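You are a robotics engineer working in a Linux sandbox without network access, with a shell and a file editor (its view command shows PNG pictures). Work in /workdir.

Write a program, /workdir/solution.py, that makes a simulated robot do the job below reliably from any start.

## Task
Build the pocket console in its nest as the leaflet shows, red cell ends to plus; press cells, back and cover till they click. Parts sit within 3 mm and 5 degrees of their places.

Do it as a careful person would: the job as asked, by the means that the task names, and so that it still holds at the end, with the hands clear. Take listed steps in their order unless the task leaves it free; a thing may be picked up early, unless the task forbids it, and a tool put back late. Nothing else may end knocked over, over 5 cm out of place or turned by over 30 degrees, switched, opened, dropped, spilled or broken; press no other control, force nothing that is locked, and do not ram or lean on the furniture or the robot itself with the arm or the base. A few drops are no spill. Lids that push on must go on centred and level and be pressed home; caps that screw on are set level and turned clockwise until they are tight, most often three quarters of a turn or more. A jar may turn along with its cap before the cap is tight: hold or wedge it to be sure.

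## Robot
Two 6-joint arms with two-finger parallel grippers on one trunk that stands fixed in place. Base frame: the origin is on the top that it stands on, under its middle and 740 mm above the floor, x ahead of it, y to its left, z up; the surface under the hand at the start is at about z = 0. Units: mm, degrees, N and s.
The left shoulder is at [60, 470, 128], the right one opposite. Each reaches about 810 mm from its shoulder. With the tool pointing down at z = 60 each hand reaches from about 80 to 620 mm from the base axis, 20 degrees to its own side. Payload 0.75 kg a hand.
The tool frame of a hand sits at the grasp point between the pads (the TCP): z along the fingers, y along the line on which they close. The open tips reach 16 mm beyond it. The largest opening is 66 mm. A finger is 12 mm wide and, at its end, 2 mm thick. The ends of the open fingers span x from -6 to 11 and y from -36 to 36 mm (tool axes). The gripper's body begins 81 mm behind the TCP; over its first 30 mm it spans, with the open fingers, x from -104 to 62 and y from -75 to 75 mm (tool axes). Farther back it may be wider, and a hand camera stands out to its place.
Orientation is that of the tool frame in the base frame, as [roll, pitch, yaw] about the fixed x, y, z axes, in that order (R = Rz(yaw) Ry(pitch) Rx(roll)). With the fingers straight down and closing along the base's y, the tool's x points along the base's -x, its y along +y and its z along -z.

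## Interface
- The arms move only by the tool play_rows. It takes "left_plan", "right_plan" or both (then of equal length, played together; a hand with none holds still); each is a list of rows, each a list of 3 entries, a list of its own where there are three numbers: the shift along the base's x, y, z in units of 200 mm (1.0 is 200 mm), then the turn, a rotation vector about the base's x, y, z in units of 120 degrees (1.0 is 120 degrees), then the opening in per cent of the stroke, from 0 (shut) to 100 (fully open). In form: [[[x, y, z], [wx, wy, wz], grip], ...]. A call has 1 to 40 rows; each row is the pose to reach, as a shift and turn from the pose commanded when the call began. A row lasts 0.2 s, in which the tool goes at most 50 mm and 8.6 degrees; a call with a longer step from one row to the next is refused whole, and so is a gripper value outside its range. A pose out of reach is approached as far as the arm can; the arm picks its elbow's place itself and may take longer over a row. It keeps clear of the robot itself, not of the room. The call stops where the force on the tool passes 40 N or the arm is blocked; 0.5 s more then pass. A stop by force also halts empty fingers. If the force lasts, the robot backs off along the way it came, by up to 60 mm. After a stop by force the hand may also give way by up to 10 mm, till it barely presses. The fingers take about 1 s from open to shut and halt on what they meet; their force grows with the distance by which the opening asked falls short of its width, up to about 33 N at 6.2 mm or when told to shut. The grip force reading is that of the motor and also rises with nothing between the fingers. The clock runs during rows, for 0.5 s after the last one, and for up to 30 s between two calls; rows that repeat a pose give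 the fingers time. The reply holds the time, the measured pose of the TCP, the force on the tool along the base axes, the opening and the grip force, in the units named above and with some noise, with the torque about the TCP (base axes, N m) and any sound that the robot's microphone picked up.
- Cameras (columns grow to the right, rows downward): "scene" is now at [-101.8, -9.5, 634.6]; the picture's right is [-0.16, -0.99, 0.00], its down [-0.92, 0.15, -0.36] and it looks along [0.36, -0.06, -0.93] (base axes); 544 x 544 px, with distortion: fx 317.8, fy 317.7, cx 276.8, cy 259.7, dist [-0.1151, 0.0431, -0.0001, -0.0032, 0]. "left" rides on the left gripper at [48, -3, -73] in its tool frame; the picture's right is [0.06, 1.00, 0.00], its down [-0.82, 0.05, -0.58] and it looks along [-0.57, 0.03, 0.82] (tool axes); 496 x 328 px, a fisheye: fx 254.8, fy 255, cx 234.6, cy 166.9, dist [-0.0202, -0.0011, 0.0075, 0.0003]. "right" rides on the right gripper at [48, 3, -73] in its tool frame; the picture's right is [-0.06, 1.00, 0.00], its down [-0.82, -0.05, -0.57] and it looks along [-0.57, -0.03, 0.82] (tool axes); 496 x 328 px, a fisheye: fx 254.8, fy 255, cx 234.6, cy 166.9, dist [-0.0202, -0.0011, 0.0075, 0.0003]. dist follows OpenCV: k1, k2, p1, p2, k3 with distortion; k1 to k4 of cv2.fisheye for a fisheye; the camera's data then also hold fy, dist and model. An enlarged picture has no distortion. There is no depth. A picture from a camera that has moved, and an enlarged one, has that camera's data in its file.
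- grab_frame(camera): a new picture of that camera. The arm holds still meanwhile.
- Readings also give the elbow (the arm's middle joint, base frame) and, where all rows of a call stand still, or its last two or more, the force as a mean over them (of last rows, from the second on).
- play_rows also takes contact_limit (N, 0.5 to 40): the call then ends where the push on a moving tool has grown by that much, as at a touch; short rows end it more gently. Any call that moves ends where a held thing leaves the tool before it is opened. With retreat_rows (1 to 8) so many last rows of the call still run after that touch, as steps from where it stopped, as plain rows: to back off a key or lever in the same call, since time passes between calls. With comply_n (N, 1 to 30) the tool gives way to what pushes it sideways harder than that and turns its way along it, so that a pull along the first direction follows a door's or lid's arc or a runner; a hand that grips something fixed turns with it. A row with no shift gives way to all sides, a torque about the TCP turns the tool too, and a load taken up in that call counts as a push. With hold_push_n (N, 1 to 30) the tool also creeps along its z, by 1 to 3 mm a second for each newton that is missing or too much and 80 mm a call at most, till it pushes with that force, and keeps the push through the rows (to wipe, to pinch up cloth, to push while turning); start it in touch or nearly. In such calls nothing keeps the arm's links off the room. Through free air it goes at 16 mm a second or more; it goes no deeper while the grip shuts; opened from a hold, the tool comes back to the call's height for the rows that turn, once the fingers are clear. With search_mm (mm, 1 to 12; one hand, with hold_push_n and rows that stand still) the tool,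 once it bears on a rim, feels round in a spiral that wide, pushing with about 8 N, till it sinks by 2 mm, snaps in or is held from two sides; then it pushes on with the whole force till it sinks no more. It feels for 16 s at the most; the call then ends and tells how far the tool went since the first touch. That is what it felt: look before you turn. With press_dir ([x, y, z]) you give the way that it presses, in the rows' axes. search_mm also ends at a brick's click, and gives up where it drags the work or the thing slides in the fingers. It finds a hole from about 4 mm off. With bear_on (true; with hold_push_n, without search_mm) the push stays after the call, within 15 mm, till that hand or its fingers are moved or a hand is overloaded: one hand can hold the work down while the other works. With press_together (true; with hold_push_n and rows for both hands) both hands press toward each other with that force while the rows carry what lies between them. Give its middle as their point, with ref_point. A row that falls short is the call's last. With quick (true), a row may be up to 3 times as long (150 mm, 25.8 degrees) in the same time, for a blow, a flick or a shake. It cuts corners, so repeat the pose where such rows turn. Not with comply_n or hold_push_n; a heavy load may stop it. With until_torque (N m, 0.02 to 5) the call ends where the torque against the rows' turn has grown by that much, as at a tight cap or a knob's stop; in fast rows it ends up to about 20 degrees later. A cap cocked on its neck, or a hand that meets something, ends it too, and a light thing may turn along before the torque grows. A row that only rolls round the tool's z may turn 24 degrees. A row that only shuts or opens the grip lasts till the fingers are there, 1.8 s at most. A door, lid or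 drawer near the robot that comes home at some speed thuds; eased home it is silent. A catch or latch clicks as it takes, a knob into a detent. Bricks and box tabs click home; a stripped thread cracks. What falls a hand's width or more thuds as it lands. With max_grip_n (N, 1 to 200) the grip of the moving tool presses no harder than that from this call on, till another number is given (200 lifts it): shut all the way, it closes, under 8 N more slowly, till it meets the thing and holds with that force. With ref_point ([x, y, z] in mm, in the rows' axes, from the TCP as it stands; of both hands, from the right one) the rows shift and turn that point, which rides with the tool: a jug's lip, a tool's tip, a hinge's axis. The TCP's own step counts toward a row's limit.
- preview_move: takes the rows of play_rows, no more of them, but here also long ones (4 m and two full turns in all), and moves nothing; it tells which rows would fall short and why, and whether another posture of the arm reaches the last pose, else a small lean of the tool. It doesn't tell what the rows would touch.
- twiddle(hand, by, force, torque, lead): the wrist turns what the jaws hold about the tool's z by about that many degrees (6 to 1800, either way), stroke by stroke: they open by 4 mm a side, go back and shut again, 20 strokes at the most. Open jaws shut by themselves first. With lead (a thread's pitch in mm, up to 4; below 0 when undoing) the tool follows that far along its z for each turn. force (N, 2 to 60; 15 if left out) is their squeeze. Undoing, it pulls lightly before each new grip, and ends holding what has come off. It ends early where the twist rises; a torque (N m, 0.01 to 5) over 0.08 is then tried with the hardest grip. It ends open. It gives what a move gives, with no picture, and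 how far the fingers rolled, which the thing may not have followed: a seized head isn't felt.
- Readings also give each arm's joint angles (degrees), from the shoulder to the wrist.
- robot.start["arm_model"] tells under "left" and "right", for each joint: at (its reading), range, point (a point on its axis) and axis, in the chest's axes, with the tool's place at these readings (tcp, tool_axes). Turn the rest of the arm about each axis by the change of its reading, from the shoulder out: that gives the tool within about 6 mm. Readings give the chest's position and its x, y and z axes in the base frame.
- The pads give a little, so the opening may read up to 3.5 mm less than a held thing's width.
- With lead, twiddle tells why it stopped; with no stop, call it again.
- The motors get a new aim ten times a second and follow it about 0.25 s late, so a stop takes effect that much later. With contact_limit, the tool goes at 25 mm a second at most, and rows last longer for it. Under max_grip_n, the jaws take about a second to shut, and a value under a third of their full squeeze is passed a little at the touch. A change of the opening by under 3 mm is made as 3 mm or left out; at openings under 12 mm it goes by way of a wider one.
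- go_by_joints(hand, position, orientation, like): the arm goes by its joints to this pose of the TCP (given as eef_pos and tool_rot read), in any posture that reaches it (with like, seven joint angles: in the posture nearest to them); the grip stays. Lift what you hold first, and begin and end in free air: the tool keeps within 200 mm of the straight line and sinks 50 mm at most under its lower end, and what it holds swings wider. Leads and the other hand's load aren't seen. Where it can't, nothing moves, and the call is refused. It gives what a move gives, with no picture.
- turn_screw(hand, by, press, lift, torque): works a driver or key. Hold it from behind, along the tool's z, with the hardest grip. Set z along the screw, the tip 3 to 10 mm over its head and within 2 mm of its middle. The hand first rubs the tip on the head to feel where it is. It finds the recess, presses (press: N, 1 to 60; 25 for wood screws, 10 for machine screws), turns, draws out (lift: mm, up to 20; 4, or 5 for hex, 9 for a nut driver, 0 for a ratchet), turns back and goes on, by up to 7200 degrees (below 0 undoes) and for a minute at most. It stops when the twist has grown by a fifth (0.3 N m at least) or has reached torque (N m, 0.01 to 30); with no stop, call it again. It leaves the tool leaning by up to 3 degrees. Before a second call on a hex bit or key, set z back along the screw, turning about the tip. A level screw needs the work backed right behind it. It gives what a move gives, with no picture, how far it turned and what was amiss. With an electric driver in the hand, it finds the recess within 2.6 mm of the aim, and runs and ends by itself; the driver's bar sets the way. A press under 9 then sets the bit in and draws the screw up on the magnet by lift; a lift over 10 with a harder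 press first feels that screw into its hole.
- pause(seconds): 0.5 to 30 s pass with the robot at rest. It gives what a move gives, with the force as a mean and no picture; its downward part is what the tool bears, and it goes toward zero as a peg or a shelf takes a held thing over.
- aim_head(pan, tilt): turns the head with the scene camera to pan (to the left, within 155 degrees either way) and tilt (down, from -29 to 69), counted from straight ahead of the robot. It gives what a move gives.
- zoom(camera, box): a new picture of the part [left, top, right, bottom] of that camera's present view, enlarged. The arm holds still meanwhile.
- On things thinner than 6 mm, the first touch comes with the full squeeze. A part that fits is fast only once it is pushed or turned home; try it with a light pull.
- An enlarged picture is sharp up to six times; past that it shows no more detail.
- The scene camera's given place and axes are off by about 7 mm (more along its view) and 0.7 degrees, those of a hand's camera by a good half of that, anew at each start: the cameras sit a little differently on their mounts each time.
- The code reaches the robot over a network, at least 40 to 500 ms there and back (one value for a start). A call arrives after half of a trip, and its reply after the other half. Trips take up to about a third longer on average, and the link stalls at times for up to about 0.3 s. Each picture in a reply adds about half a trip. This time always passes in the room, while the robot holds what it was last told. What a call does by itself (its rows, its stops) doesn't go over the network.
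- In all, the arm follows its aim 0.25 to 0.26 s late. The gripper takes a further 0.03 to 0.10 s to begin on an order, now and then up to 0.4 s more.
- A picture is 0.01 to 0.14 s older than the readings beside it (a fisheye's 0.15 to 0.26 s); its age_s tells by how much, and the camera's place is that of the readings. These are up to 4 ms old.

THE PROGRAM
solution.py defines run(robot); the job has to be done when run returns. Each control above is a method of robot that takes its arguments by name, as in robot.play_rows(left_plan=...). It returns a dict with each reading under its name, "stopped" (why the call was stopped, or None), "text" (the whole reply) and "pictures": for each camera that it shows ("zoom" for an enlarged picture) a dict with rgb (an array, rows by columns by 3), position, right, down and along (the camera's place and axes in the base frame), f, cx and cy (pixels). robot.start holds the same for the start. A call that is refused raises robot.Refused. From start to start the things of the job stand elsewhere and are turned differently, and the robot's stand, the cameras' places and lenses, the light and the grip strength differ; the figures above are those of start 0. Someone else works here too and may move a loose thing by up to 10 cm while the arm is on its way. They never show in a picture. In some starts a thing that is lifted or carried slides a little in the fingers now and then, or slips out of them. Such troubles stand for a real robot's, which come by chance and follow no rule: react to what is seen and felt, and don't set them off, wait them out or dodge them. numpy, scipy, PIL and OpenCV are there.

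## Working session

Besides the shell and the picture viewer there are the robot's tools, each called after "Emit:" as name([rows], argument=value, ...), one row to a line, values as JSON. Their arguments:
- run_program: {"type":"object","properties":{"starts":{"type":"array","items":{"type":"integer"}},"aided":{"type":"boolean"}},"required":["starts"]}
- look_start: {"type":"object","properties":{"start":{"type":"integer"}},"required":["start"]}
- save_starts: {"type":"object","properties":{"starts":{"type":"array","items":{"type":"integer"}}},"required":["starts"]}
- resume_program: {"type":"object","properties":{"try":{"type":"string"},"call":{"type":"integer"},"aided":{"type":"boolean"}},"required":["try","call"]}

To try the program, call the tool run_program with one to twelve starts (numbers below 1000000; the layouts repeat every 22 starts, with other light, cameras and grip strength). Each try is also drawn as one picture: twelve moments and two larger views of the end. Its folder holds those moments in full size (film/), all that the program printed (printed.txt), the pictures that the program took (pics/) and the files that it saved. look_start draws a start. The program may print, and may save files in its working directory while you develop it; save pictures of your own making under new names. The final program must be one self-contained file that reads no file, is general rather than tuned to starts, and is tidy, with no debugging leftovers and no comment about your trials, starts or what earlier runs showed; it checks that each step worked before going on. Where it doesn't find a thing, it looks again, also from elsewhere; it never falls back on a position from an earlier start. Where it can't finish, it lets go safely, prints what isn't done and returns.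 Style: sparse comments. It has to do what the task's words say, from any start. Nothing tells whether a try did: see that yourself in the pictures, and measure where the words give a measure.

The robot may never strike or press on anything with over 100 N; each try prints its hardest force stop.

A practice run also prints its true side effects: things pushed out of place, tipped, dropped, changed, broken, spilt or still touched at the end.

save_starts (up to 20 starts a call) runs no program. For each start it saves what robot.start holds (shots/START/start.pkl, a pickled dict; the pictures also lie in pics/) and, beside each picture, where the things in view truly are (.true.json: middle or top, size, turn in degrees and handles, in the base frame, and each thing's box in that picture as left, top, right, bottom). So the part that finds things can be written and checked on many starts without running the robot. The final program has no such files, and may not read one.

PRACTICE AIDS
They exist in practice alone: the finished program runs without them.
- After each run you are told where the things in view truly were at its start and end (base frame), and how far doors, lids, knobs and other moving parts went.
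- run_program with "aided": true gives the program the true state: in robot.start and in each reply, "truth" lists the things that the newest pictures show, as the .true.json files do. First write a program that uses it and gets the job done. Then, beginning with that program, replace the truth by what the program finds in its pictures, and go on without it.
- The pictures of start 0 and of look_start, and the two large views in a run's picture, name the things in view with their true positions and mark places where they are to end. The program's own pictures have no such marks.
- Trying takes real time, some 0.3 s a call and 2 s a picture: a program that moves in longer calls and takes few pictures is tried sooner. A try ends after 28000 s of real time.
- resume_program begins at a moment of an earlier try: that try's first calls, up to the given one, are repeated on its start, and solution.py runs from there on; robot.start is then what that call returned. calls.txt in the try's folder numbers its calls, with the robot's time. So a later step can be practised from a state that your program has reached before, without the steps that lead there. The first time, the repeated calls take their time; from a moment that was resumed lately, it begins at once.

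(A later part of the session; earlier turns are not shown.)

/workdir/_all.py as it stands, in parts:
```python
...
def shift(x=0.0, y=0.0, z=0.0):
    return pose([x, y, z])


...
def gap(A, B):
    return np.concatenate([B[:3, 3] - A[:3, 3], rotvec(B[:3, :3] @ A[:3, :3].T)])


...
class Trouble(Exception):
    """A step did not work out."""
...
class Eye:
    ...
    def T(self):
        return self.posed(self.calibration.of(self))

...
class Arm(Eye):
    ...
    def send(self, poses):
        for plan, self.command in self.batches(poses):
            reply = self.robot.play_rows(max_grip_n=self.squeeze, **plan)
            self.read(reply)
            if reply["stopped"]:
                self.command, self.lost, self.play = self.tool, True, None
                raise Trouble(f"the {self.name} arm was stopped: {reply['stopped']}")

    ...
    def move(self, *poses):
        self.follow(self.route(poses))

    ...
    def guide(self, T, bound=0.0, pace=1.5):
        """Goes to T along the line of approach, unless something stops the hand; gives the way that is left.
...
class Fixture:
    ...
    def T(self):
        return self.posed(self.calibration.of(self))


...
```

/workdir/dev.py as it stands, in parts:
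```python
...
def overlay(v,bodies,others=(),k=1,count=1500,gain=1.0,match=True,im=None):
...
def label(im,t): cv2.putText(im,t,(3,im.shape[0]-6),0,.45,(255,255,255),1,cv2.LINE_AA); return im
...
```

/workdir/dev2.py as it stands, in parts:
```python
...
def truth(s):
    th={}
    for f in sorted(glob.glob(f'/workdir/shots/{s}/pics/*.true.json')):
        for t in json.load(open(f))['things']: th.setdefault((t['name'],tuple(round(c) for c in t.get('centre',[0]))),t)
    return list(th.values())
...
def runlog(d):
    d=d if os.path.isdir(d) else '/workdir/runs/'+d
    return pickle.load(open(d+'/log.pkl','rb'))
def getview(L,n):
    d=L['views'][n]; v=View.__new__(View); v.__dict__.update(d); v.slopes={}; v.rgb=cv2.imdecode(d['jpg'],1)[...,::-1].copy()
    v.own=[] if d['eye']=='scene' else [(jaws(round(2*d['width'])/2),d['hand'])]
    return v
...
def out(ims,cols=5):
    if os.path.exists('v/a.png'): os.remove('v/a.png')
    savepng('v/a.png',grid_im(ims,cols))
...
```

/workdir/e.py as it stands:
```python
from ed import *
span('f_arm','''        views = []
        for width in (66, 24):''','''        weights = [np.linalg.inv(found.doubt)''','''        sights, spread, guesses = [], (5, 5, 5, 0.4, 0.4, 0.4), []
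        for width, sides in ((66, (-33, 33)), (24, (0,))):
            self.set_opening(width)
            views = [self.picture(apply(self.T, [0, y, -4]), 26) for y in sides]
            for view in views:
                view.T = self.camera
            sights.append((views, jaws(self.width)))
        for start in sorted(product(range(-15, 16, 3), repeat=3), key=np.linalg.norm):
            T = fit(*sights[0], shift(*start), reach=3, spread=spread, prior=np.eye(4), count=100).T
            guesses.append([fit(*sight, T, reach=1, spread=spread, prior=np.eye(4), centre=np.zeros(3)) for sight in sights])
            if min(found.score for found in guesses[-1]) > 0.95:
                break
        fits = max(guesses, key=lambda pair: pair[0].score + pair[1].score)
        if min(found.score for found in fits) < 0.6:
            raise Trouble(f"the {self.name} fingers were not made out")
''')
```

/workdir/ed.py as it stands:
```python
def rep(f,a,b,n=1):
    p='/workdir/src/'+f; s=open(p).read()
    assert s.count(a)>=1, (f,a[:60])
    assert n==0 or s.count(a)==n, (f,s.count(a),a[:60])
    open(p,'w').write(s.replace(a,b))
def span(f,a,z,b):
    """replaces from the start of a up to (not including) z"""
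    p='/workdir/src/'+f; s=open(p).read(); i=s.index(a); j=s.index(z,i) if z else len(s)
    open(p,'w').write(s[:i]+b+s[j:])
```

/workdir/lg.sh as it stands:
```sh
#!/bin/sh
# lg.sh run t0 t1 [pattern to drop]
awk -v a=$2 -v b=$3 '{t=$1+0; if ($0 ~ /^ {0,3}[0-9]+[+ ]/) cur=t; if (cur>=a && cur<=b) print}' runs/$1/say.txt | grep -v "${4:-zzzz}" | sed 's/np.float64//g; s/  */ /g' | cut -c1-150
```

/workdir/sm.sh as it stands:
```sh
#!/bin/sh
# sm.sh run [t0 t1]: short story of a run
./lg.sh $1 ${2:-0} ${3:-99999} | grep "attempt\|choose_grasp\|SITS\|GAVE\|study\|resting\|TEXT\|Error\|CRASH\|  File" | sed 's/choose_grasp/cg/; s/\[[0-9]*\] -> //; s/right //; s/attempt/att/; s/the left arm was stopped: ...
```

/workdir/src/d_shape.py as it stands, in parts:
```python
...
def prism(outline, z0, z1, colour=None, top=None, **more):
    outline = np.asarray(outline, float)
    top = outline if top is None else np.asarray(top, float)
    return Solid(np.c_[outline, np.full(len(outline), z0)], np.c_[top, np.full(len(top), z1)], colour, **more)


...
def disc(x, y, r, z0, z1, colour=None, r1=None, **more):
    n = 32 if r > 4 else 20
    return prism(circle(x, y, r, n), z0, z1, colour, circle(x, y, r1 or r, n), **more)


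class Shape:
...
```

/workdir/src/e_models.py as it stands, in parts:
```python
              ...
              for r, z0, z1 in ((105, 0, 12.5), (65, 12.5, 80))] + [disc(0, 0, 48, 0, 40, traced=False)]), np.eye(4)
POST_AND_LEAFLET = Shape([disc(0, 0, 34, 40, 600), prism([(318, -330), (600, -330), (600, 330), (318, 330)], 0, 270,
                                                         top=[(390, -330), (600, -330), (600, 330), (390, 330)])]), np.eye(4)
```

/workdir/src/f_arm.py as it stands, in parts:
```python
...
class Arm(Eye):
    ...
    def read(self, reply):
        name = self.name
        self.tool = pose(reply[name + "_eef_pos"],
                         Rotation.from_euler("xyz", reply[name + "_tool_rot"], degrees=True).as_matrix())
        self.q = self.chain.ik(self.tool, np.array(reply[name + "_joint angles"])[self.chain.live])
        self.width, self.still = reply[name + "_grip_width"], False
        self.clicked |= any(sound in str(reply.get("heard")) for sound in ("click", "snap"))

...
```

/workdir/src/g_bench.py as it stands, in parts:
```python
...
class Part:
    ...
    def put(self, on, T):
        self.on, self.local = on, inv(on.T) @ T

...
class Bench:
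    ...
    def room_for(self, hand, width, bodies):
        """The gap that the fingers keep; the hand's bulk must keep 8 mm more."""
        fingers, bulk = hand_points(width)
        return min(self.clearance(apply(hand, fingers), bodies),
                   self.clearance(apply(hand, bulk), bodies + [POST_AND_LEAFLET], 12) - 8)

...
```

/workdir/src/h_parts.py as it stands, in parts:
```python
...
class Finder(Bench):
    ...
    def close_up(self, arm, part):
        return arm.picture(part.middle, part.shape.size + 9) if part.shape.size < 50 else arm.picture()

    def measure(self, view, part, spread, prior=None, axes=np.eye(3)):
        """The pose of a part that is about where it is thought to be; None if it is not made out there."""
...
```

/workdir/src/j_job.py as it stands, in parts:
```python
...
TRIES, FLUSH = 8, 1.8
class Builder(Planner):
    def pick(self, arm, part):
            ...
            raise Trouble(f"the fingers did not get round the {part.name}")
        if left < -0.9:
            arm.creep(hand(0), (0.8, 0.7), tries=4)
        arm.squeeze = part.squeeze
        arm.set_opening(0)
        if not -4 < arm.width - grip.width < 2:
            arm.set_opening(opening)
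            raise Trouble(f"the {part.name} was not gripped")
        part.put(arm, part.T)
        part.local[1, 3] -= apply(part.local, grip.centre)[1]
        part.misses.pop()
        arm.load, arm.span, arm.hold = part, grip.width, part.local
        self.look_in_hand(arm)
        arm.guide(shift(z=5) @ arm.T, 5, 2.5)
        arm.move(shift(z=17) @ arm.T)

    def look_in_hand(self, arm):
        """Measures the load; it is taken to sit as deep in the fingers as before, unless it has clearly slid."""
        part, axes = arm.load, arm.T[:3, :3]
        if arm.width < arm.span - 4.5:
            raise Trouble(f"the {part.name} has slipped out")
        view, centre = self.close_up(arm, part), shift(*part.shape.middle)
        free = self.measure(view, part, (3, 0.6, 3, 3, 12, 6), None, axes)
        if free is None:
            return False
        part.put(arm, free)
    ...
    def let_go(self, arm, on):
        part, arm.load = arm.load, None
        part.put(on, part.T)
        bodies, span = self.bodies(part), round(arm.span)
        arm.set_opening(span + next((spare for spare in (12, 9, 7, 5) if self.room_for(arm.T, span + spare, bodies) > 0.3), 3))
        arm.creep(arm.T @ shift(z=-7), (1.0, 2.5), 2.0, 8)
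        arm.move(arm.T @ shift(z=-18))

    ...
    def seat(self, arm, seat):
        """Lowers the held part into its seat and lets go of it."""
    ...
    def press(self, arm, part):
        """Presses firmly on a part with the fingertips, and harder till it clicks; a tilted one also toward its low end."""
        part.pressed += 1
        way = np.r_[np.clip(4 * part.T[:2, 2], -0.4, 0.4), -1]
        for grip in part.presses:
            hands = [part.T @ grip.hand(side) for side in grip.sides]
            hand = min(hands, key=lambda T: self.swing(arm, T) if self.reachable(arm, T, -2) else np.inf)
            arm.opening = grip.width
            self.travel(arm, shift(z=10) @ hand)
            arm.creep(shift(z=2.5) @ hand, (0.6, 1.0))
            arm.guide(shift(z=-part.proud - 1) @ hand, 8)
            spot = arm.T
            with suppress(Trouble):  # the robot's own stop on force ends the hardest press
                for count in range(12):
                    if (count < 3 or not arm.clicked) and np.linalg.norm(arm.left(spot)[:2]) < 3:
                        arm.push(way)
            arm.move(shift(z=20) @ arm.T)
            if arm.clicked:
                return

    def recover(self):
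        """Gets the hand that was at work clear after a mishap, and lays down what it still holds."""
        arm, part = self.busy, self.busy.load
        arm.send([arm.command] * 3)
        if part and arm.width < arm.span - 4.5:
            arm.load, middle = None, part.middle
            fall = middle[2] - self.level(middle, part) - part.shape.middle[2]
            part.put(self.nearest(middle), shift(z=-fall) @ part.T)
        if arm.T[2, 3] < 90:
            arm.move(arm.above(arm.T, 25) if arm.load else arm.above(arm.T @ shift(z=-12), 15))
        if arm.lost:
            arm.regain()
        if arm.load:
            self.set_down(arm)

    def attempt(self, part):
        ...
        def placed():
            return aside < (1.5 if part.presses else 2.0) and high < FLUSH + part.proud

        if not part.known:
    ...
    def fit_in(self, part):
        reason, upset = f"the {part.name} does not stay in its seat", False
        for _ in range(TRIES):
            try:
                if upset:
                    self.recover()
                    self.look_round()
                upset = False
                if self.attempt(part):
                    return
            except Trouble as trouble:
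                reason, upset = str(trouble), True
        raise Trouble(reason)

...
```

```bash
cd /workdir; sed -i "s/'f_arm'/'f_arm.py'/" e.py; python e.py; cat > t.py <<'EOF'
exec(open('dev2.py').read())
from collections import defaultdict
D=defaultdict(list)
for s in range(20):
    for t in truth(s): D[t['name']].append((s,t))
for n,v in D.items():
    k=[x for x in v[0][1] if x in('centre','top','middle')][0]
    C=np.array([t.get(k,[np.nan]*3) for s,t in v]); S=np.array([t.get('size',[0,0,0]) for s,t in v])
    print(n,len(v),k,np.nanmin(C,0).round(),np.nanmax(C,0).round(),S.max(0).round())
EOF
python t.py | sed 's/  */ /g'; grep -h "slipped out" runs/02[0-4]_start*/say.txt | wc -l; cat > t.py <<'EOF'
exec(open('dev2.py').read())
for d in sorted(glob.glob('runs/02[0-4]_start*')):
    try: L=runlog(d)
    except: continue
    for i,l in enumerate(L['log']):
        if l['kind']=='call' and l['name']=='recover':
            R=[x for x in L['log'][l['n0']:i] if x['kind']=='read']
            if R and R[0]['opening']==0: print(d[5:],round(l['t0']),R[0]['w'],round(R[0]['ff']),end=' | ')
EOF
python t.py
```

```text
screen module 20 centre [ 178. -221. 14.] [ 195. -169. 14.] [50. 40. 7.]
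small speaker 20 centre [ 31. -366. 4.] [ 187. -121. 14.] [18. 18. 8.]
cross keycap 20 centre [ 43. -371. 8.] [ 199. -162. 16.] [25. 25. 11.]
round orange keycap 20 centre [ 52. -337. 6.] [ 239. -130. 16.] [13. 13. 11.]
round teal keycap 20 centre [ 43. -349. 6.] [ 195. -160. 10.] [13. 13. 11.]
shoulder keycap 40 centre [ 76. -299. 15.] [ 95. -181. 15.] [26. 8. 9.]
round contact pad 20 centre [ 186. -327. 13.] [ 200. -275. 13.] [24. 24. 6.]
oval contact pad 20 centre [ 130. -325. 13.] [ 144. -273. 13.] [32. 15. 6.]
console main board 20 centre [127. 185. 20.] [160. 250. 20.] [134. 48. 11.]
small cell 40 centre [ 38. 137. 14.] [107. 210. 14.] [44. 10. 10.]
console back 20 centre [201. 172. 12.] [234. 273. 12.] [144. 58. 17.]
battery cover 20 centre [ 52. 230. 15.] [ 98. 300. 15.] [57. 47. 7.]
pocket console leaflet 16 centre [ 414. -142. 133.] [433. 84. 133.] [420. 193. 265.]
console face 15 centre [170. -30. 29.] [170. 20. 29.] [144. 58. 17.]
yellow cloth 5 centre [289. 486. 16.] [290. 487. 16.] [0 0 0]
key tray 1 centre [ 144. -263. 15.] [ 144. -263. 15.] [190. 180. 30.]
teal handheld 1 centre [220. 660. 9.] [220. 660. 9.] [120. 52. 18.]
orange t-shirt 2 centre [ 299. -530. 30.] [ 299. -530. 30.] [0 0 0]
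0
020_start0 227 0.0 15 | 020_start12 369 0.0 4 | 020_start13 477 57.3 22 | 020_start13 550 57.5 20 | 020_start13 628 57.3 22 | 020_start13 697 57.5 20 | 020_start16 1144 24.2 24 | 020_start16 1227 24.2 24 | 020_start16 1305 24.2 24 | 020_start16 1389 24.2 24 | 020_start17 266 0.0 4 | 020_start3 788 0.7 0 | 020_start4 334 11.4 23 | 020_start5 234 57.3 24 | 020_start5 297 57.3 23 | 020_start5 363 57.3 23 | 020_start5 430 57.3 23 | 020_start7 71 0.0 16 | 020_start7 462 57.4 23 | 020_start7 527 57.4 22 | 021_start0 426 0.0 14 | 021_start0 810 0.0 20 | 021_start1 861 0.0 26 | 021_start11 1936 0.6 0 | 021_start2 1088 0.0 23 | 021_start5 552 57.3 23 | 021_start5 565 57.3 23 | 021_start5 585 57.3 23 | 021_start5 602 57.3 23 | 021_start5 620 57.3 23 | 021_start5 637 57.3 22 | 021_start5 655 57.3 23 | 021_start6 269 0.0 20 | 021_start6 503 11.6 25 | 022_start12 794 23.7 19 | 022_start12 1306 0.0 26 | 022_start15 1265 0.0 15 | 022_start15 1273 0.0 16 | 022_start15 1284 0.0 16 | 022_start15 1293 0.0 16 | 022_start3 962 0.0 26 | 022_start6 1265 0.0 19 | 023_start15 824 11.5 23 | 023_start15 1092 11.3 22 | 023_start15 1342 11.8 22 | 023_start15 1803 7.3 22 | 023_start15 2112 7.3 22 | 023_start15 2398 7.3 22 | 023_start15 3014 7.3 22 | 023_start15 3312 7.3 22 | 023_start15 3586 7.3 22 | 023_start15 3892 7.3 21 | 023_start22 488 11.4 24 | 023_start22 732 12.0 24 | 023_start22 1415 7.2 24 | 023_start22 1682 7.2 24 | 023_start22 1932 7.2 24 | 023_start22 2172 7.2 24 | 023_start22 2530 7.2 24 | 023_start22 2782 7.2 24 | 023_start22 3033 7.2 24 | 023_start22 3280 7.2 24 | 023_start22 3580 7.2 24 | 023_start22 3839 7.2 24 | 023_start22 4218 7.2 24 | 023_start23 523 11.6 21 | 023_start23 1116 7.2 26 | 023_start23 1330 7.2 27 | 023_start23 1998 9.3 22 | 023_start24 778 7.2 24 | 023_start24 1139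 7.2 25 | 023_start26 689 23.6 21 | 023_start26 1134 7.2 24 | 023_start26 1913 9.3 21 | 023_start3 866 24.4 20 | 023_start3 950 24.1 22 | 023_start3 1040 24.4 19 | 023_start3 1125 24.4 19 | 023_start3 1214 24.4 20 | 023_start3 1302 24.4 20 | 023_start3 1387 24.4 19 | 023_start38 640 11.8 21 | 023_start38 1040 11.4 22 | 023_start38 2320 9.1 22 | 023_start40 1059 7.0 26 | 023_start40 1332 7.0 26 | 023_start40 1597 7.0 26 | 023_start40 1845 7.0 26 | 023_start40 2102 7.0 26 | 023_start40 2365 7.0 25 | 023_start40 2619 7.0 26 | 023_start40 2858 7.0 26 | 023_start41 768 0.0 14 | 023_start5 521 11.8 22 | 023_start5 731 12.0 23 | 023_start5 937 11.7 21 | 023_start5 1148 12.0 20 | 023_start5 1353 12.0 20 | 023_start5 1556 11.7 20 | 023_start5 1778 11.8 20 | 023_start5 1977 11.8 20 | 023_start9 523 11.9 19 | 023_start9 756 11.9 20 | 023_start9 1323 7.2 26 | 023_start9 1585 7.2 26 | 023_start9 1863 7.2 27 | 023_start9 2125 7.2 26 | 023_start9 2388 7.2 27 | 023_start9 2675 7.2 27 | 023_start9 3274 7.2 27 | 023_start9 3539 7.2 27 | 023_start9 3799 7.2 27 | 023_start9 4264 7.2 28 | 023_start9 4625 7.2 25 | 024_start15 1531 0.0 17 | 024_start22 680 22.4 24 | 024_start23 182 10.6 20 | 024_start41 1638 9.2 22 | 024_start41 3806 9.2 22 | 
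```

```bash
cd /workdir; cat > t.py <<'EOF'
exec(open('dev2.py').read())
L=runlog('024_start23')
ims=[]
for n,d in L['views'].items():
    if d['eye']!='scene':
        v=getview(L,n)
        if v.rgb.mean()<25: print(n,v.rgb.mean().round(),v.T[:3,3],v.T[:3,2],d['hand'][:3,3],d['q'].round())
for n in (91,93,95,96): 
    v=getview(L,n); print(n,v.T[:3,3]); ims.append(label(overlay(v,[],k=0.8,gain=1.3),str(n)))
out(ims,2)
EOF
python t.py | head -20 | sed 's/  */ /g'
```

```text
95 21.0 [ 314.13 -488.56 82.76] [-0.43 0.8 -0.41] [ 276.06 -413.54 30.71] [ -7. -0. 135. 25. 66. -143.]
96 1.0 [ 314.13 -488.56 82.76] [-0.43 0.8 -0.41] [ 276.06 -413.54 30.71] [ -7. -0. 135. 25. 66. -143.]
192 22.0 [ 313.39 -492.31 83.15] [-0.42 0.81 -0.41] [ 275.59 -417.03 31.26] [ -8. -0. 135. 25. 66. -144.]
193 1.0 [ 313.39 -492.31 83.15] [-0.42 0.81 -0.41] [ 275.59 -417.03 31.26] [ -8. -0. 135. 25. 66. -144.]
294 19.0 [ 313.58 -493.93 83.22] [-0.42 0.81 -0.41] [ 275.63 -418.62 31.49] [ -8. -0. 135. 25. 67. -144.]
295 1.0 [ 313.58 -493.93 83.22] [-0.42 0.81 -0.41] [ 275.63 -418.62 31.49] [ -8. -0. 135. 25. 67. -144.]
402 19.0 [ 312.16 -494.73 83.15] [-0.42 0.81 -0.41] [ 274.62 -419.52 30.98] [ -8. -0. 135. 25. 66. -144.]
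403 1.0 [ 312.16 -494.73 83.15] [-0.42 0.81 -0.41] [ 274.62 -419.52 30.98] [ -8. -0. 135. 25. 66. -144.]
504 23.0 [ 314.93 -494.71 83.19] [-0.42 0.81 -0.41] [ 277.56 -419.18 31.35] [ -8. -0. 135. 25. 66. -144.]
505 1.0 [ 314.93 -494.71 83.19] [-0.42 0.81 -0.41] [ 277.56 -419.18 31.35] [ -8. -0. 135. 25. 66. -144.]
618 22.0 [ 314.41 -493.86 83.81] [-0.42 0.81 -0.41] [ 276.55 -418.69 31.8 ] [ -8. -0. 135. 25. 67. -144.]
619 1.0 [ 314.41 -493.86 83.81] [-0.42 0.81 -0.41] [ 276.55 -418.69 31.8 ] [ -8. -0. 135. 25. 67. -144.]
720 21.0 [ 313.36 -492.44 83.81] [-0.42 0.81 -0.41] [ 275.63 -416.9 32.25] [ -8. -0. 135. 25. 67. -144.]
721 1.0 [ 313.36 -492.44 83.81] [-0.42 0.81 -0.41] [ 275.63 -416.9 32.25] [ -8. -0. 135. 25. 67. -144.]
91 [ 243.04 -384.24 124.96]
93 [ 178.64 -399.56 87.72]
95 [ 314.13 -488.56 82.76]
96 [ 314.13 -488.56 82.76]
```

View /workdir/v/a.png

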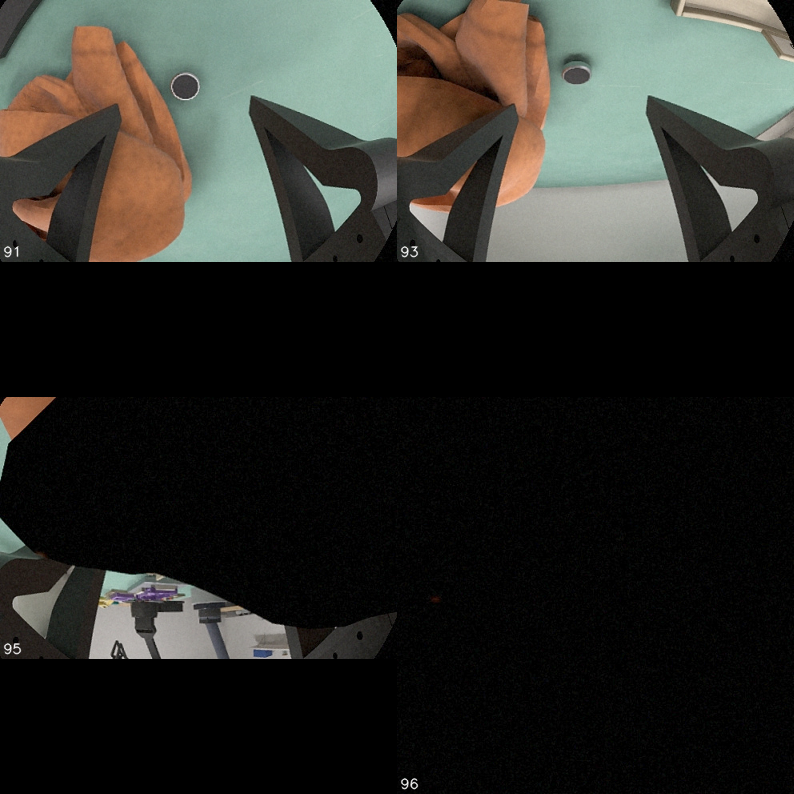

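```bash
cd /workdir; ./sm.sh 024_start41 1000 1800 130 | head -30; ./lg.sh 024_start41 1330 1640 "ORACLE\|align\|obs scene" | head -70; grep -h "SITS .* cell" runs/024*/say.txt runs/022*/say.txt| sed 's/  */ /g' | cut -c1-100 | grep -v " C$" | head -50
```

```text
1089 #156 SITS shoulder key [0.6 0.9] [-0.5 0.4 -0. 0.6 -2.7 -0.1] 0.73 
1089+0 #156 cg oval pad (grip14.7/4.9 <0.0 0.0 3.5 l180> 23)
1186 #168 SITS oval pad [1.1 0.7] [ 0.3 1.1 0.7 0.2 -0.5 0.4] 0.97 
1089+97 #168 att oval pad True
1186+0 #168 cg round pad (grip25.1/5 <0.0 0.0 3.9 l180> 33)
1303 #180 SITS round pad [0.7 0.8] [ 0.2 0.7 0.8 0.1 -0. 0. ] 0.9 
1186+117#180 att round pad True
1358+0 #187 cg left board (grip49.4/7 <13.0 0.0 5.5 l180> 57)
1456 #199 SITS board [0.6 0.4] [ 0.1 0.6 -0.4 0.7 -0. -0. ] 0.7 
1303+153#199 att board True
1456+0 #199 cg left far cell (grip10/0 <0.0 -0.3 -2.0 l170> 18)
1571 #213 SITS far cell [1.8 3.6] [ 1.1 -1.4 3.6 -1.5 0. 0. ] 0.89 
1456+115#213 att far cell False
1585 #217 SITS far cell [1.6 3.5] [ 1.1 -1.2 3.5 -1.4 0. 0. ] 0.9 
1585+0 #217 cg left far cell (grip10/0 <0.0 0.0 -2.0 l180> 18)
1571+67 #223 att far cell !! the board is not made out
1644+0 #223 resting left far cell <73.3 149.2 14.7 l0>
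1687+34 #233 study far cell [ 73.44 144.19 24.91] False
1740+31 #245 study far cell [ 49.52 135.88 10.55] False
1771+46 #251 study far cell [ 71.12 111.88 10.55] False
1687+602#320 att far cell !! the far cell was not found
1334 #184 obs left board tray 0.81 300 [ 8.33 11.76 -1.69 3.18 -2.21 -0.23] [0.19 0.39 0.05]
1342 #185 obs left board tray 0.87 270 [ 8.37 0.36 -0.07 0.32 -0.39 0.32] [-0.82 0.15 0.04]
1349 #186 obs left face 0.66 199 [-1.67 -2.04 1.27 1.39 4.12 0.19] [-0.28 0.78 -0.63]
1358 #187 obs left face 0.72 174 [ 1.4 -0.02 -0.83 0.41 -1.48 0.07] [-0.6 0.4 0.32]
1358+0 #187 choose_grasp left board [0] -> (grip49.4/7 <13.0 0.0 5.5 l180> 57)
1365 #188 obs left board tray 0.87 225 [-1.33 1.91 0.59 -1.13 -0.39 0.32] [ 0.4 -0.9 -0.11]
1369+4 #189 creep <143.5 193.9 26.5 l179> [3] -> None [-0.26 -0.19 0.55] [ 0.4 0.1 -0.1]
1373+6 #189 guide <143.5 193.9 20.5 l179> [4] -> -0.10 [-0.41 0.72 0.1 ] [ 0.1 -0. -0.1]
 in hand #190 True [0.83, 0.83] [ 0.36 -0.11 -0.05 -0.1 -0.82 0.08] at [13.57 -0.05 -0.05] hold z -0.0 w 48.4
1382+7 #190 guide <143.9 193.1 25.3 l179> [4] -> -1.25 [ 0.04 0.65 -1.25] [-1. -0.4 -0. ]
1358+34 #190 pick left board [17] -> None
 in hand #191 True [0.81, 0.77] [-0.01 0.06 -0.02 0.25 0.19 -0.05] at [13.56 0.01 -0.07] hold z -0.0 w 48.4
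 DRIFT [ 0.01 0.29 -0.6 0. -0. 0.01] 2
1402 #192 obs left face 0.76 164 [ 0.95 -1.47 0.58 0.05 -0.1 -0.48] [-0.23 0.22 -0.29]
1408 #193 obs left face 0.81 257 [-0.41 -0.47 -0.14 -0.18 0.26 0.19] [ 0.06 0.14 -0.05]
 in hand #194 True [0.84, 0.84] [ 0.01 -0.11 0.05 -0.25 0.2 -0.03] at [13.57 -0.09 -0.02] hold z -0.0 w 48.4
1412+4 #194 creep <184.4 -30.9 45.3 l180> [3] -> None [-0.4 -0.04 -0.24] [-0.1 0. 0.1]
 in hand #195 True [0.81, 0.78] [ 0.11 0.01 -0.06 -0.04 -0.27 0.09] at [13.68 -0.08 -0.08] hold z -0.0 w 48.4
1418+7 #195 creep <184.5 -30.9 44.2 l179> [4] -> None [ 0.03 -0.07 0.32] [0.1 0.4 0.2]
1425+10 #195 guide <184.5 -30.9 38.3 l179> [7] -> -0.53 [-0.02 0.16 0.53] [0.8 0.6 0.1]
1437+4 #195 creep <184.6 -31.1 44.8 l179> [3] -> None [0.06 0.39 1.42] [-0.3 -0. 0. ]
1435+8 #195 let_go left face [5] -> None
1392+51 #195 seat left <0.0 0.0 33.3 l0> [26] -> None
1447 #196 obs left face 0.75 129 [ 0.07 0.38 -1.07 -0.13 0.03 -0.37] [-0.01 -0.13 0.62]
 DRIFT [-0.1 0.23 0.47 0.05 -0.07 0.13] 2
1456 #198 obs left face 0.77 121 [ 0.22 0.61 -0.11 0.22 -0.37 -0.1 ] [-0.08 -0.35 0.33]
1456 #199 SITS board [0.6 0.4] [ 0.1 0.6 -0.4 0.7 -0. -0. ] 0.7 
1456+0 #199 choose_grasp left far cell [0] -> (grip10/0 <0.0 -0.3 -2.0 l170> 18)
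1466 #200 obs left board tray 0.98 172 [ 1.54 0.36 -0.18 0.22 -0.5 0.16] [-0.42 -0.18 0.43]
1470+6 #201 creep <73.6 149.5 18.4 l171> [4] -> None [-0.16 -0.39 0.15] [-0. -0.1 -0.2]
1476+6 #201 guide <73.6 148.6 12.5 l171> [4] -> 0.45 [ 0.08 0.88 -0.45] [-0. -0.1 -0.2]
 in hand #202 True [0.91, 0.92] [-0.13 0.14 0.02 -0.04 0.1 -0.22] at [ 0.77 0.14 -1.67] hold z -1.69 w 9.2
1485+7 #202 guide <73.5 147.7 17.9 l171> [4] -> -1.28 [ 0.18 0.76 -1.28] [-1.2 -0.2 0.1]
1456+38 #202 pick left far cell [18] -> None
 DRIFT [-0. -0.32 0.51 -0.1 0. 0. ] 2
 in hand #203 True [0.95, 0.93] [ 0.04 -0.1 -0.09 -0.05 0.12 -0.3 ] at [ 0.8 0.04 -1.75] hold z -1.69 w 9.2
1510 #204 obs left face 0.82 103 [-0.55 -0.54 -0.19 0.13 -0.03 0.04] [0.1 0.21 0.37]
 in hand #206 True [0.95, 0.93] [ 0.45 -0. 0.06 0.01 0.62 0.01] at [ 1.26 0.03 -1.7 ] hold z -1.69 w 9.2
1515+3 #206 creep <184.4 -32.4 50.1 l170> [2] -> None [ 0.02 -0.64 -0.67] [ 0.2 0. -0.1]
 DRIFT [ 0.02 0.81 -1.32 0.1 -0.01 0.01] 3
1522 #207 obs left face 0.86 204 [ 0.15 0.05 0.2 0.15 -0.05 0.12] [-0.02 0.08 0.09]
 DRIFT [-0.02 0.34 -1.22 0.2 0.09 -0.02] 3
 in hand #209 True [0.98, 0.94] [ 0.04 0.01 -0.05 -0. 0.15 -0.02] at [ 1.29 0.04 -1.74] hold z -1.69 w 9.2
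1526+11 #209 creep <184.5 -32.4 49.1 l170> [6] -> None [ 0.15 -0.06 0.58] [-0.7 -0. 0.1]
1537+13 #209 guide <184.5 -32.4 38.6 l170> [9] -> 4.18 [-0.92 0.77 -4.18] [ 0.5 0.3 -0. ]
1552+6 #209 creep <185.2 -30.4 48.2 l169> [4] -> None [ 0.43 -0.19 2.16] [-1. -0.3 0.1]
1550+10 #209 let_go left board [6] -> None
1496+63 #209 seat left <13.0 0.0 7.3 l0> [33] -> None
1564 #210 obs left face 0.76 153 [-0.07 0.01 -0.01 0.17 0.02 0.09] [0.03 0.08 0.06]
1571 #212 obs left face 0.74 130 [-0.47 -0.16 -0.86 -0.43 0.02 -0.21] [0.33 0.09 0.64]
1571 #213 SITS far cell [1.8 3.6] [ 1.1 -1.4 3.6 -1.5 0. 0. ] 0.89 
1456+115#213 attempt far cell [57] -> False
1578 #214 obs left face 0.79 152 [ 0.36 -0.56 0.53 0.32 0.12 0.16] [-0.02 0.39 0.05]
1585 #216 obs left face 0.76 128 [-0.52 0.3 -0.51 -0.29 0.24 0.1 ] [0.3 0.03 0.4 ]
1585 #217 SITS far cell [1.6 3.5] [ 1.1 -1.2 3.5 -1.4 0. 0. ] 0.9 
1585+0 #217 choose_grasp left far cell [0] -> (grip10/0 <0.0 0.0 -2.0 l180> 18)
1592 #218 obs left face 0.75 118 [ 0.52 -0.08 0.12 -0.21 -0.3 0.07] [-0.09 0.03 0.19]
1596+8 #219 creep <185.6 -31.8 47.5 l179> [5] -> None [0.11 0.03 0. ] [-0.2 -0.1 0.1]
1603+6 #219 guide <185.6 -31.9 41.5 l179> [4] -> -0.30 [ 0.04 -0.12 0.3 ] [0.2 0. 0. ]
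 in hand #220 True [0.75, 0.74, 0.74] [ 0.91 -0.02 -2.81 0. 3.94 -0.15] at [ 0.72 -0.02 -5.31] hold z -5.29 w 9.2
1612+16 #220 guide <185.6 -31.8 46.0 l179> [10] -> -0.28 [ 0.08 -0.17 -0.28] [-0.6 -0. 0.1]
1585+45 #220 pick left far cell [25] -> None
 DRIFT [ 0.02 -0.21 1.3 -0.1 -0.1 -0. ] 3
 in hand #221 True [0.77, 0.76] [-0.05 0.05 0.06 0. -0.28 0.03] at [ 0.66 0.03 -5.24] hold z -5.29 w 9.2
1638 #222 obs left face 0.65 213 [ 0.13 -3.26 0.28 0.61 -0.38 0.34] [-0.13 2.56 -0.26]
1634+4 #223 seat left <13.0 0.0 7.3 l0> [2] -> !! the board is not made out
1571+67 #223 attempt far cell [34] -> !! the board is not made out
1638+43 #224 recover [20] -> None
1456+3894#778fit_in far cell [866] -> !! the far cell was not found
1168 #213 SITS far cell [0.3 4.4] [ 0.3 -0.2 4.4 0.2 0. -0.1] 0.88 
1295 #231 SITS near cell [0.4 5. ] [ 0.1 0.4 5. -9.2 -0.1 -0.5] 0.94 
1338 #235 SITS near cell [0.7 2.6] [ 0.5 -0.5 2.1 -7.6 -0.1 -0.4] 0.94 
1349 #239 SITS near cell [0.3 2.9] [ 0.2 -0.2 2.9 -7. -0.1 -0.3] 0.91 
1369 #258 SITS near cell [0.6 3.4] [ 0.5 -0.3 3.4 -0.3 -0. 0.2] 0.93 
1109 #202 SITS far cell [1. 2.8] [ 0.9 -0.6 2.8 -1.2 -0. -0.1] 0.93 
1266 #220 SITS near cell [0.2 4.5] [ 0.1 0.2 4.5 -1. -0. -0.6] 0.94 
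1355 #249 SITS near cell [0.7 2.6] [ 0.4 -0.6 2.6 -0.5 0. -0.1] 0.94 
1055 #202 SITS far cell [1. 2.2] [ 0.7 -0.7 2.2 -1.6 0. 0.1] 0.96 
1571 #213 SITS far cell [1.8 3.6] [ 1.1 -1.4 3.6 -1.5 0. 0. ] 0.89 
1585 #217 SITS far cell [1.6 3.5] [ 1.1 -1.2 3.5 -1.4 0. 0. ] 0.9 
1138 #217 SITS far cell [0.3 1.1] [ 0.1 0.2 1.1 0. -0. 0.3] 0.95 
1498 #256 SITS far cell [0.6 3. ] [ 0.2 0.6 3. -1.1 -0. -0.3] 0.96 
1631 #274 SITS near cell [1.4 1.7] [ 0.8 -1.1 1.6 -5. -0.1 0. ] 0.89 
1007 #216 SITS far cell [0.6 2.9] [ 0.6 -0.1 2.9 -0.2 0. 0.2] 0.87 
1199 #250 SITS near cell [0.7 4.2] [ 0.6 -0.2 4.2 -2.4 0. -0.1] 0.92 
1139 #224 SITS far cell [0.4 3.5] [ 0.3 -0.1 3.5 -1. 0. 0.2] 0.95 
1205 #274 SITS near cell [0.8 2.3] [ 0.6 0.6 2.3 0.4 -0. 0.2] 0.94 
 993 #204 SITS far cell [0.7 2.8] [ 0.4 -0.5 2.8 -0.6 -0. 0.1] 0.93 
1027 #234 SITS near cell [0.6 0.7] [ 0.6 -0.3 0.6 -2. -0. -0.1] 0.91 
```

```bash
cd /workdir; cat > e.py <<'EOF'
from ed import *
span('e_models.py','POST_AND_LEAFLET = ',None,'''CLUTTER = Shape([disc(0, 0, 34, 40, 600),  # the head's post, the leaflet and the heaps of cloth
                 prism(rectangle(318, 600, -330, 330), 0, 270, top=rectangle(390, 600, -330, 330)),
                 prism(rectangle(230, 385, -640, -428), 0, 100, top=rectangle(255, 360, -610, -455)),
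                 prism(rectangle(220, 360, 420, 560), 0, 45)]), np.eye(4)
''')
rep('g_bench.py','POST_AND_LEAFLET','CLUTTER')
rep('h_parts.py','POST_AND_LEAFLET','CLUTTER')
rep('j_job.py','''        arm, part = self.busy, self.busy.load
        arm.send([arm.command] * 3)
''','''        arm, part = self.busy, self.busy.load
        if not part and arm.opening == 0:
            arm.opening = min(66, round(arm.width) + 6)
        arm.send([arm.command] * 3)
''')
rep('j_job.py','''        part.put(arm, part.T)
        part.local[1, 3]''','''        on, start = part.on, arm.T
        part.put(arm, part.T)
        part.local[1, 3]''')
rep('j_job.py','''        arm.guide(shift(z=5) @ arm.T, 5, 2.5)
        arm.move(shift(z=17) @ arm.T)
''','''        arm.guide(shift(z=5) @ arm.T, 5, 2.5)
        if isinstance(on, Part) and not self.stays(arm, on):
            arm.guide(start, 5)
            self.let_go(arm, on)
            part.pressed = 0
            raise Trouble(f"the {part.name} is wedged in the {on.name}")
        arm.move(shift(z=17) @ arm.T)

    def stays(self, arm, part):
        found = self.measure(self.close_up(arm, part), part, (1.5, 1.5, 1.5, 2, 2, 1))
        return found is not None and np.linalg.norm(gap(part.T, found)[:3]) < 2
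''')
rep('j_job.py','''        """Presses firmly on a part with the fingertips, and harder till it clicks; a tilted one also toward its low end."""
        part.pressed += 1
        way = np.r_[np.clip(4 * part.T[:2, 2], -0.4, 0.4), -1]
''','''        """Presses firmly on a part with the fingertips, harder till it clicks, and a little toward its low end and its seat."""
        part.pressed += 1
        aside = gap(part.T, part.base.T @ part.seat)[:2]
        way = np.r_[np.clip(4 * part.T[:2, 2] + 0.3 * (aside - np.clip(aside, -0.6, 0.6)), -0.4, 0.4), -1]
''')
rep('j_job.py','''            return aside < (1.5 if part.presses else 2.0) and high < FLUSH + part.proud
''','''            return aside < (3.0 if part.axis == 1 else 1.5 if part.presses else 2.0) and high < FLUSH + part.proud
''')
rep('j_job.py','''        reason, upset = f"the {part.name} does not stay in its seat", False
        for _ in range(TRIES):
            try:
''','''        reason, upset, tries = f"the {part.name} does not stay in its seat", False, 0
        while tries < TRIES:
            tries += 1 if part.on else 3
            try:
''')
EOF
python e.py; grep -n "def block\|def prism\|def rectangle\|def slab\|def disc\|def circle" -A5 src/d_shape.py src/e_models.py | head -60
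```

```text
src/d_shape.py:57:def prism(outline, z0, z1, colour=None, top=None, **more):
src/d_shape.py-58-    outline = np.asarray(outline, float)
src/d_shape.py-59-    top = outline if top is None else np.asarray(top, float)
src/d_shape.py-60-    return Solid(np.c_[outline, np.full(len(outline), z0)], np.c_[top, np.full(len(top), z1)], colour, **more)
src/d_shape.py-61-
src/d_shape.py-62-
src/d_shape.py:63:def block(x0, x1, y0, y1, z0, z1, colour=None, **more):
src/d_shape.py-64-    return prism([(x0, y0), (x1, y0), (x1, y1), (x0, y1)], z0, z1, colour, **more)
src/d_shape.py-65-
src/d_shape.py-66-
src/d_shape.py:67:def slab(x, y, dx, dy, z0, z1, colour=None, **more):
src/d_shape.py-68-    return block(x - dx / 2, x + dx / 2, y - dy / 2, y + dy / 2, z0, z1, colour, **more)
src/d_shape.py-69-
src/d_shape.py-70-
src/d_shape.py:71:def circle(x, y, r, n=32):
src/d_shape.py-72-    a = (np.arange(n) + 0.5) * 2 * np.pi / n
src/d_shape.py-73-    return np.c_[np.cos(a), np.sin(a)] * r * (1 + 3.3 / n ** 2) + (x, y)
src/d_shape.py-74-
src/d_shape.py-75-
src/d_shape.py:76:def disc(x, y, r, z0, z1, colour=None, r1=None, **more):
src/d_shape.py-77-    n = 32 if r > 4 else 20
src/d_shape.py-78-    return prism(circle(x, y, r, n), z0, z1, colour, circle(x, y, r1 or r, n), **more)
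src/d_shape.py-79-
src/d_shape.py-80-
src/d_shape.py-81-class Shape:
```

```bash
cd /workdir; cat > e.py <<'EOF'
from ed import *
rep('d_shape.py','''def block(x0, x1, y0, y1, z0, z1, colour=None, **more):
    return prism([(x0, y0), (x1, y0), (x1, y1), (x0, y1)], z0, z1, colour, **more)
''','''def rectangle(x0, x1, y0, y1):
    return [(x0, y0), (x1, y0), (x1, y1), (x0, y1)]


def block(x0, x1, y0, y1, z0, z1, colour=None, **more):
    return prism(rectangle(x0, x1, y0, y1), z0, z1, colour, **more)
''')
rep('e_models.py','prism(rectangle(220, 360, 420, 560), 0, 45)','block(220, 360, 420, 560, 0, 45)')
EOF
python e.py; ./build.sh e0; ./build.sh e1 m.py; cat exp/e0.py exp/e1.py; (time OMP_NUM_THREADS=1 python mock.py 3 m.py) 2>&1 | tail -8; tail -5 say.txt | cut -c1-150
```

```text
import os,re
def _start_no(robot):
    m=re.search(r'start(\d+)|mockrun/(\d+)',os.getcwd())
    if m: return int(m.group(1) or m.group(2))
    for k in range(22):
        try: s=pickle.load(open(f'/workdir/shots/{k}/start.pkl','rb'))
        except Exception: continue
        if np.allclose(s['pictures']['scene']['position'],robot.start['pictures']['scene']['position']): return k
TRIES=5
def some(robot,names):
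    b=Builder(robot); todo=[p for p in b.parts if any(n in p.name for n in names)]
    for p in b.parts:
        if not p.known and p not in todo: p.known=True
    b.take_stock()
    for p in todo:
        try: b.finish(p)
        except Trouble as t:
            say('GAVE UP',p.name,t); print('gave up',p.name,t); b.withdraw()
            if p.name in('board','back'): break
    b.withdraw()
BIG=['board','cell','back','cover']; LOOSE=['speaker','teal','orange','cross']; SMALL=LOOSE+['screen','shoulder','pad']
def _run(robot):
    k=_start_no(robot); say('start',k,os.getcwd()); some(robot,MODES[k])
ALL=['']
from collections import defaultdict
MODES=defaultdict(lambda:ALL)
if 'MOCK' in globals():
    MODES=defaultdict(lambda:BIG); _pp=Arm.push
    def _mp(self,way): _pp(self,way); self.clicked=True
    Arm.push=_mp
  mock: t=1166 overlap -1.8 at [169. -32.  38.] None [17]
  mock: t=1166 overlap -1.8 at [169. -32.  38.] None [17]
  mock: t=1167 overlap -2.0 at [169. -31.  38.] None [17]
sim 1174 real 197
board [0. 0. 0. 0. 0. 0.]; far cell [-13.9  -0.3   1.5   0.    0.    0. ]; near cell [-1.1  3.8  2.8 -0.   0.  89.4]; back [-1.3 -1.9 -0.7  0.   0.  -0.3]; 
real	3m17.735s
user	3m11.634s
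sys	0m5.326stail: cannot open 'say.txt' for reading: No such file or directory
```

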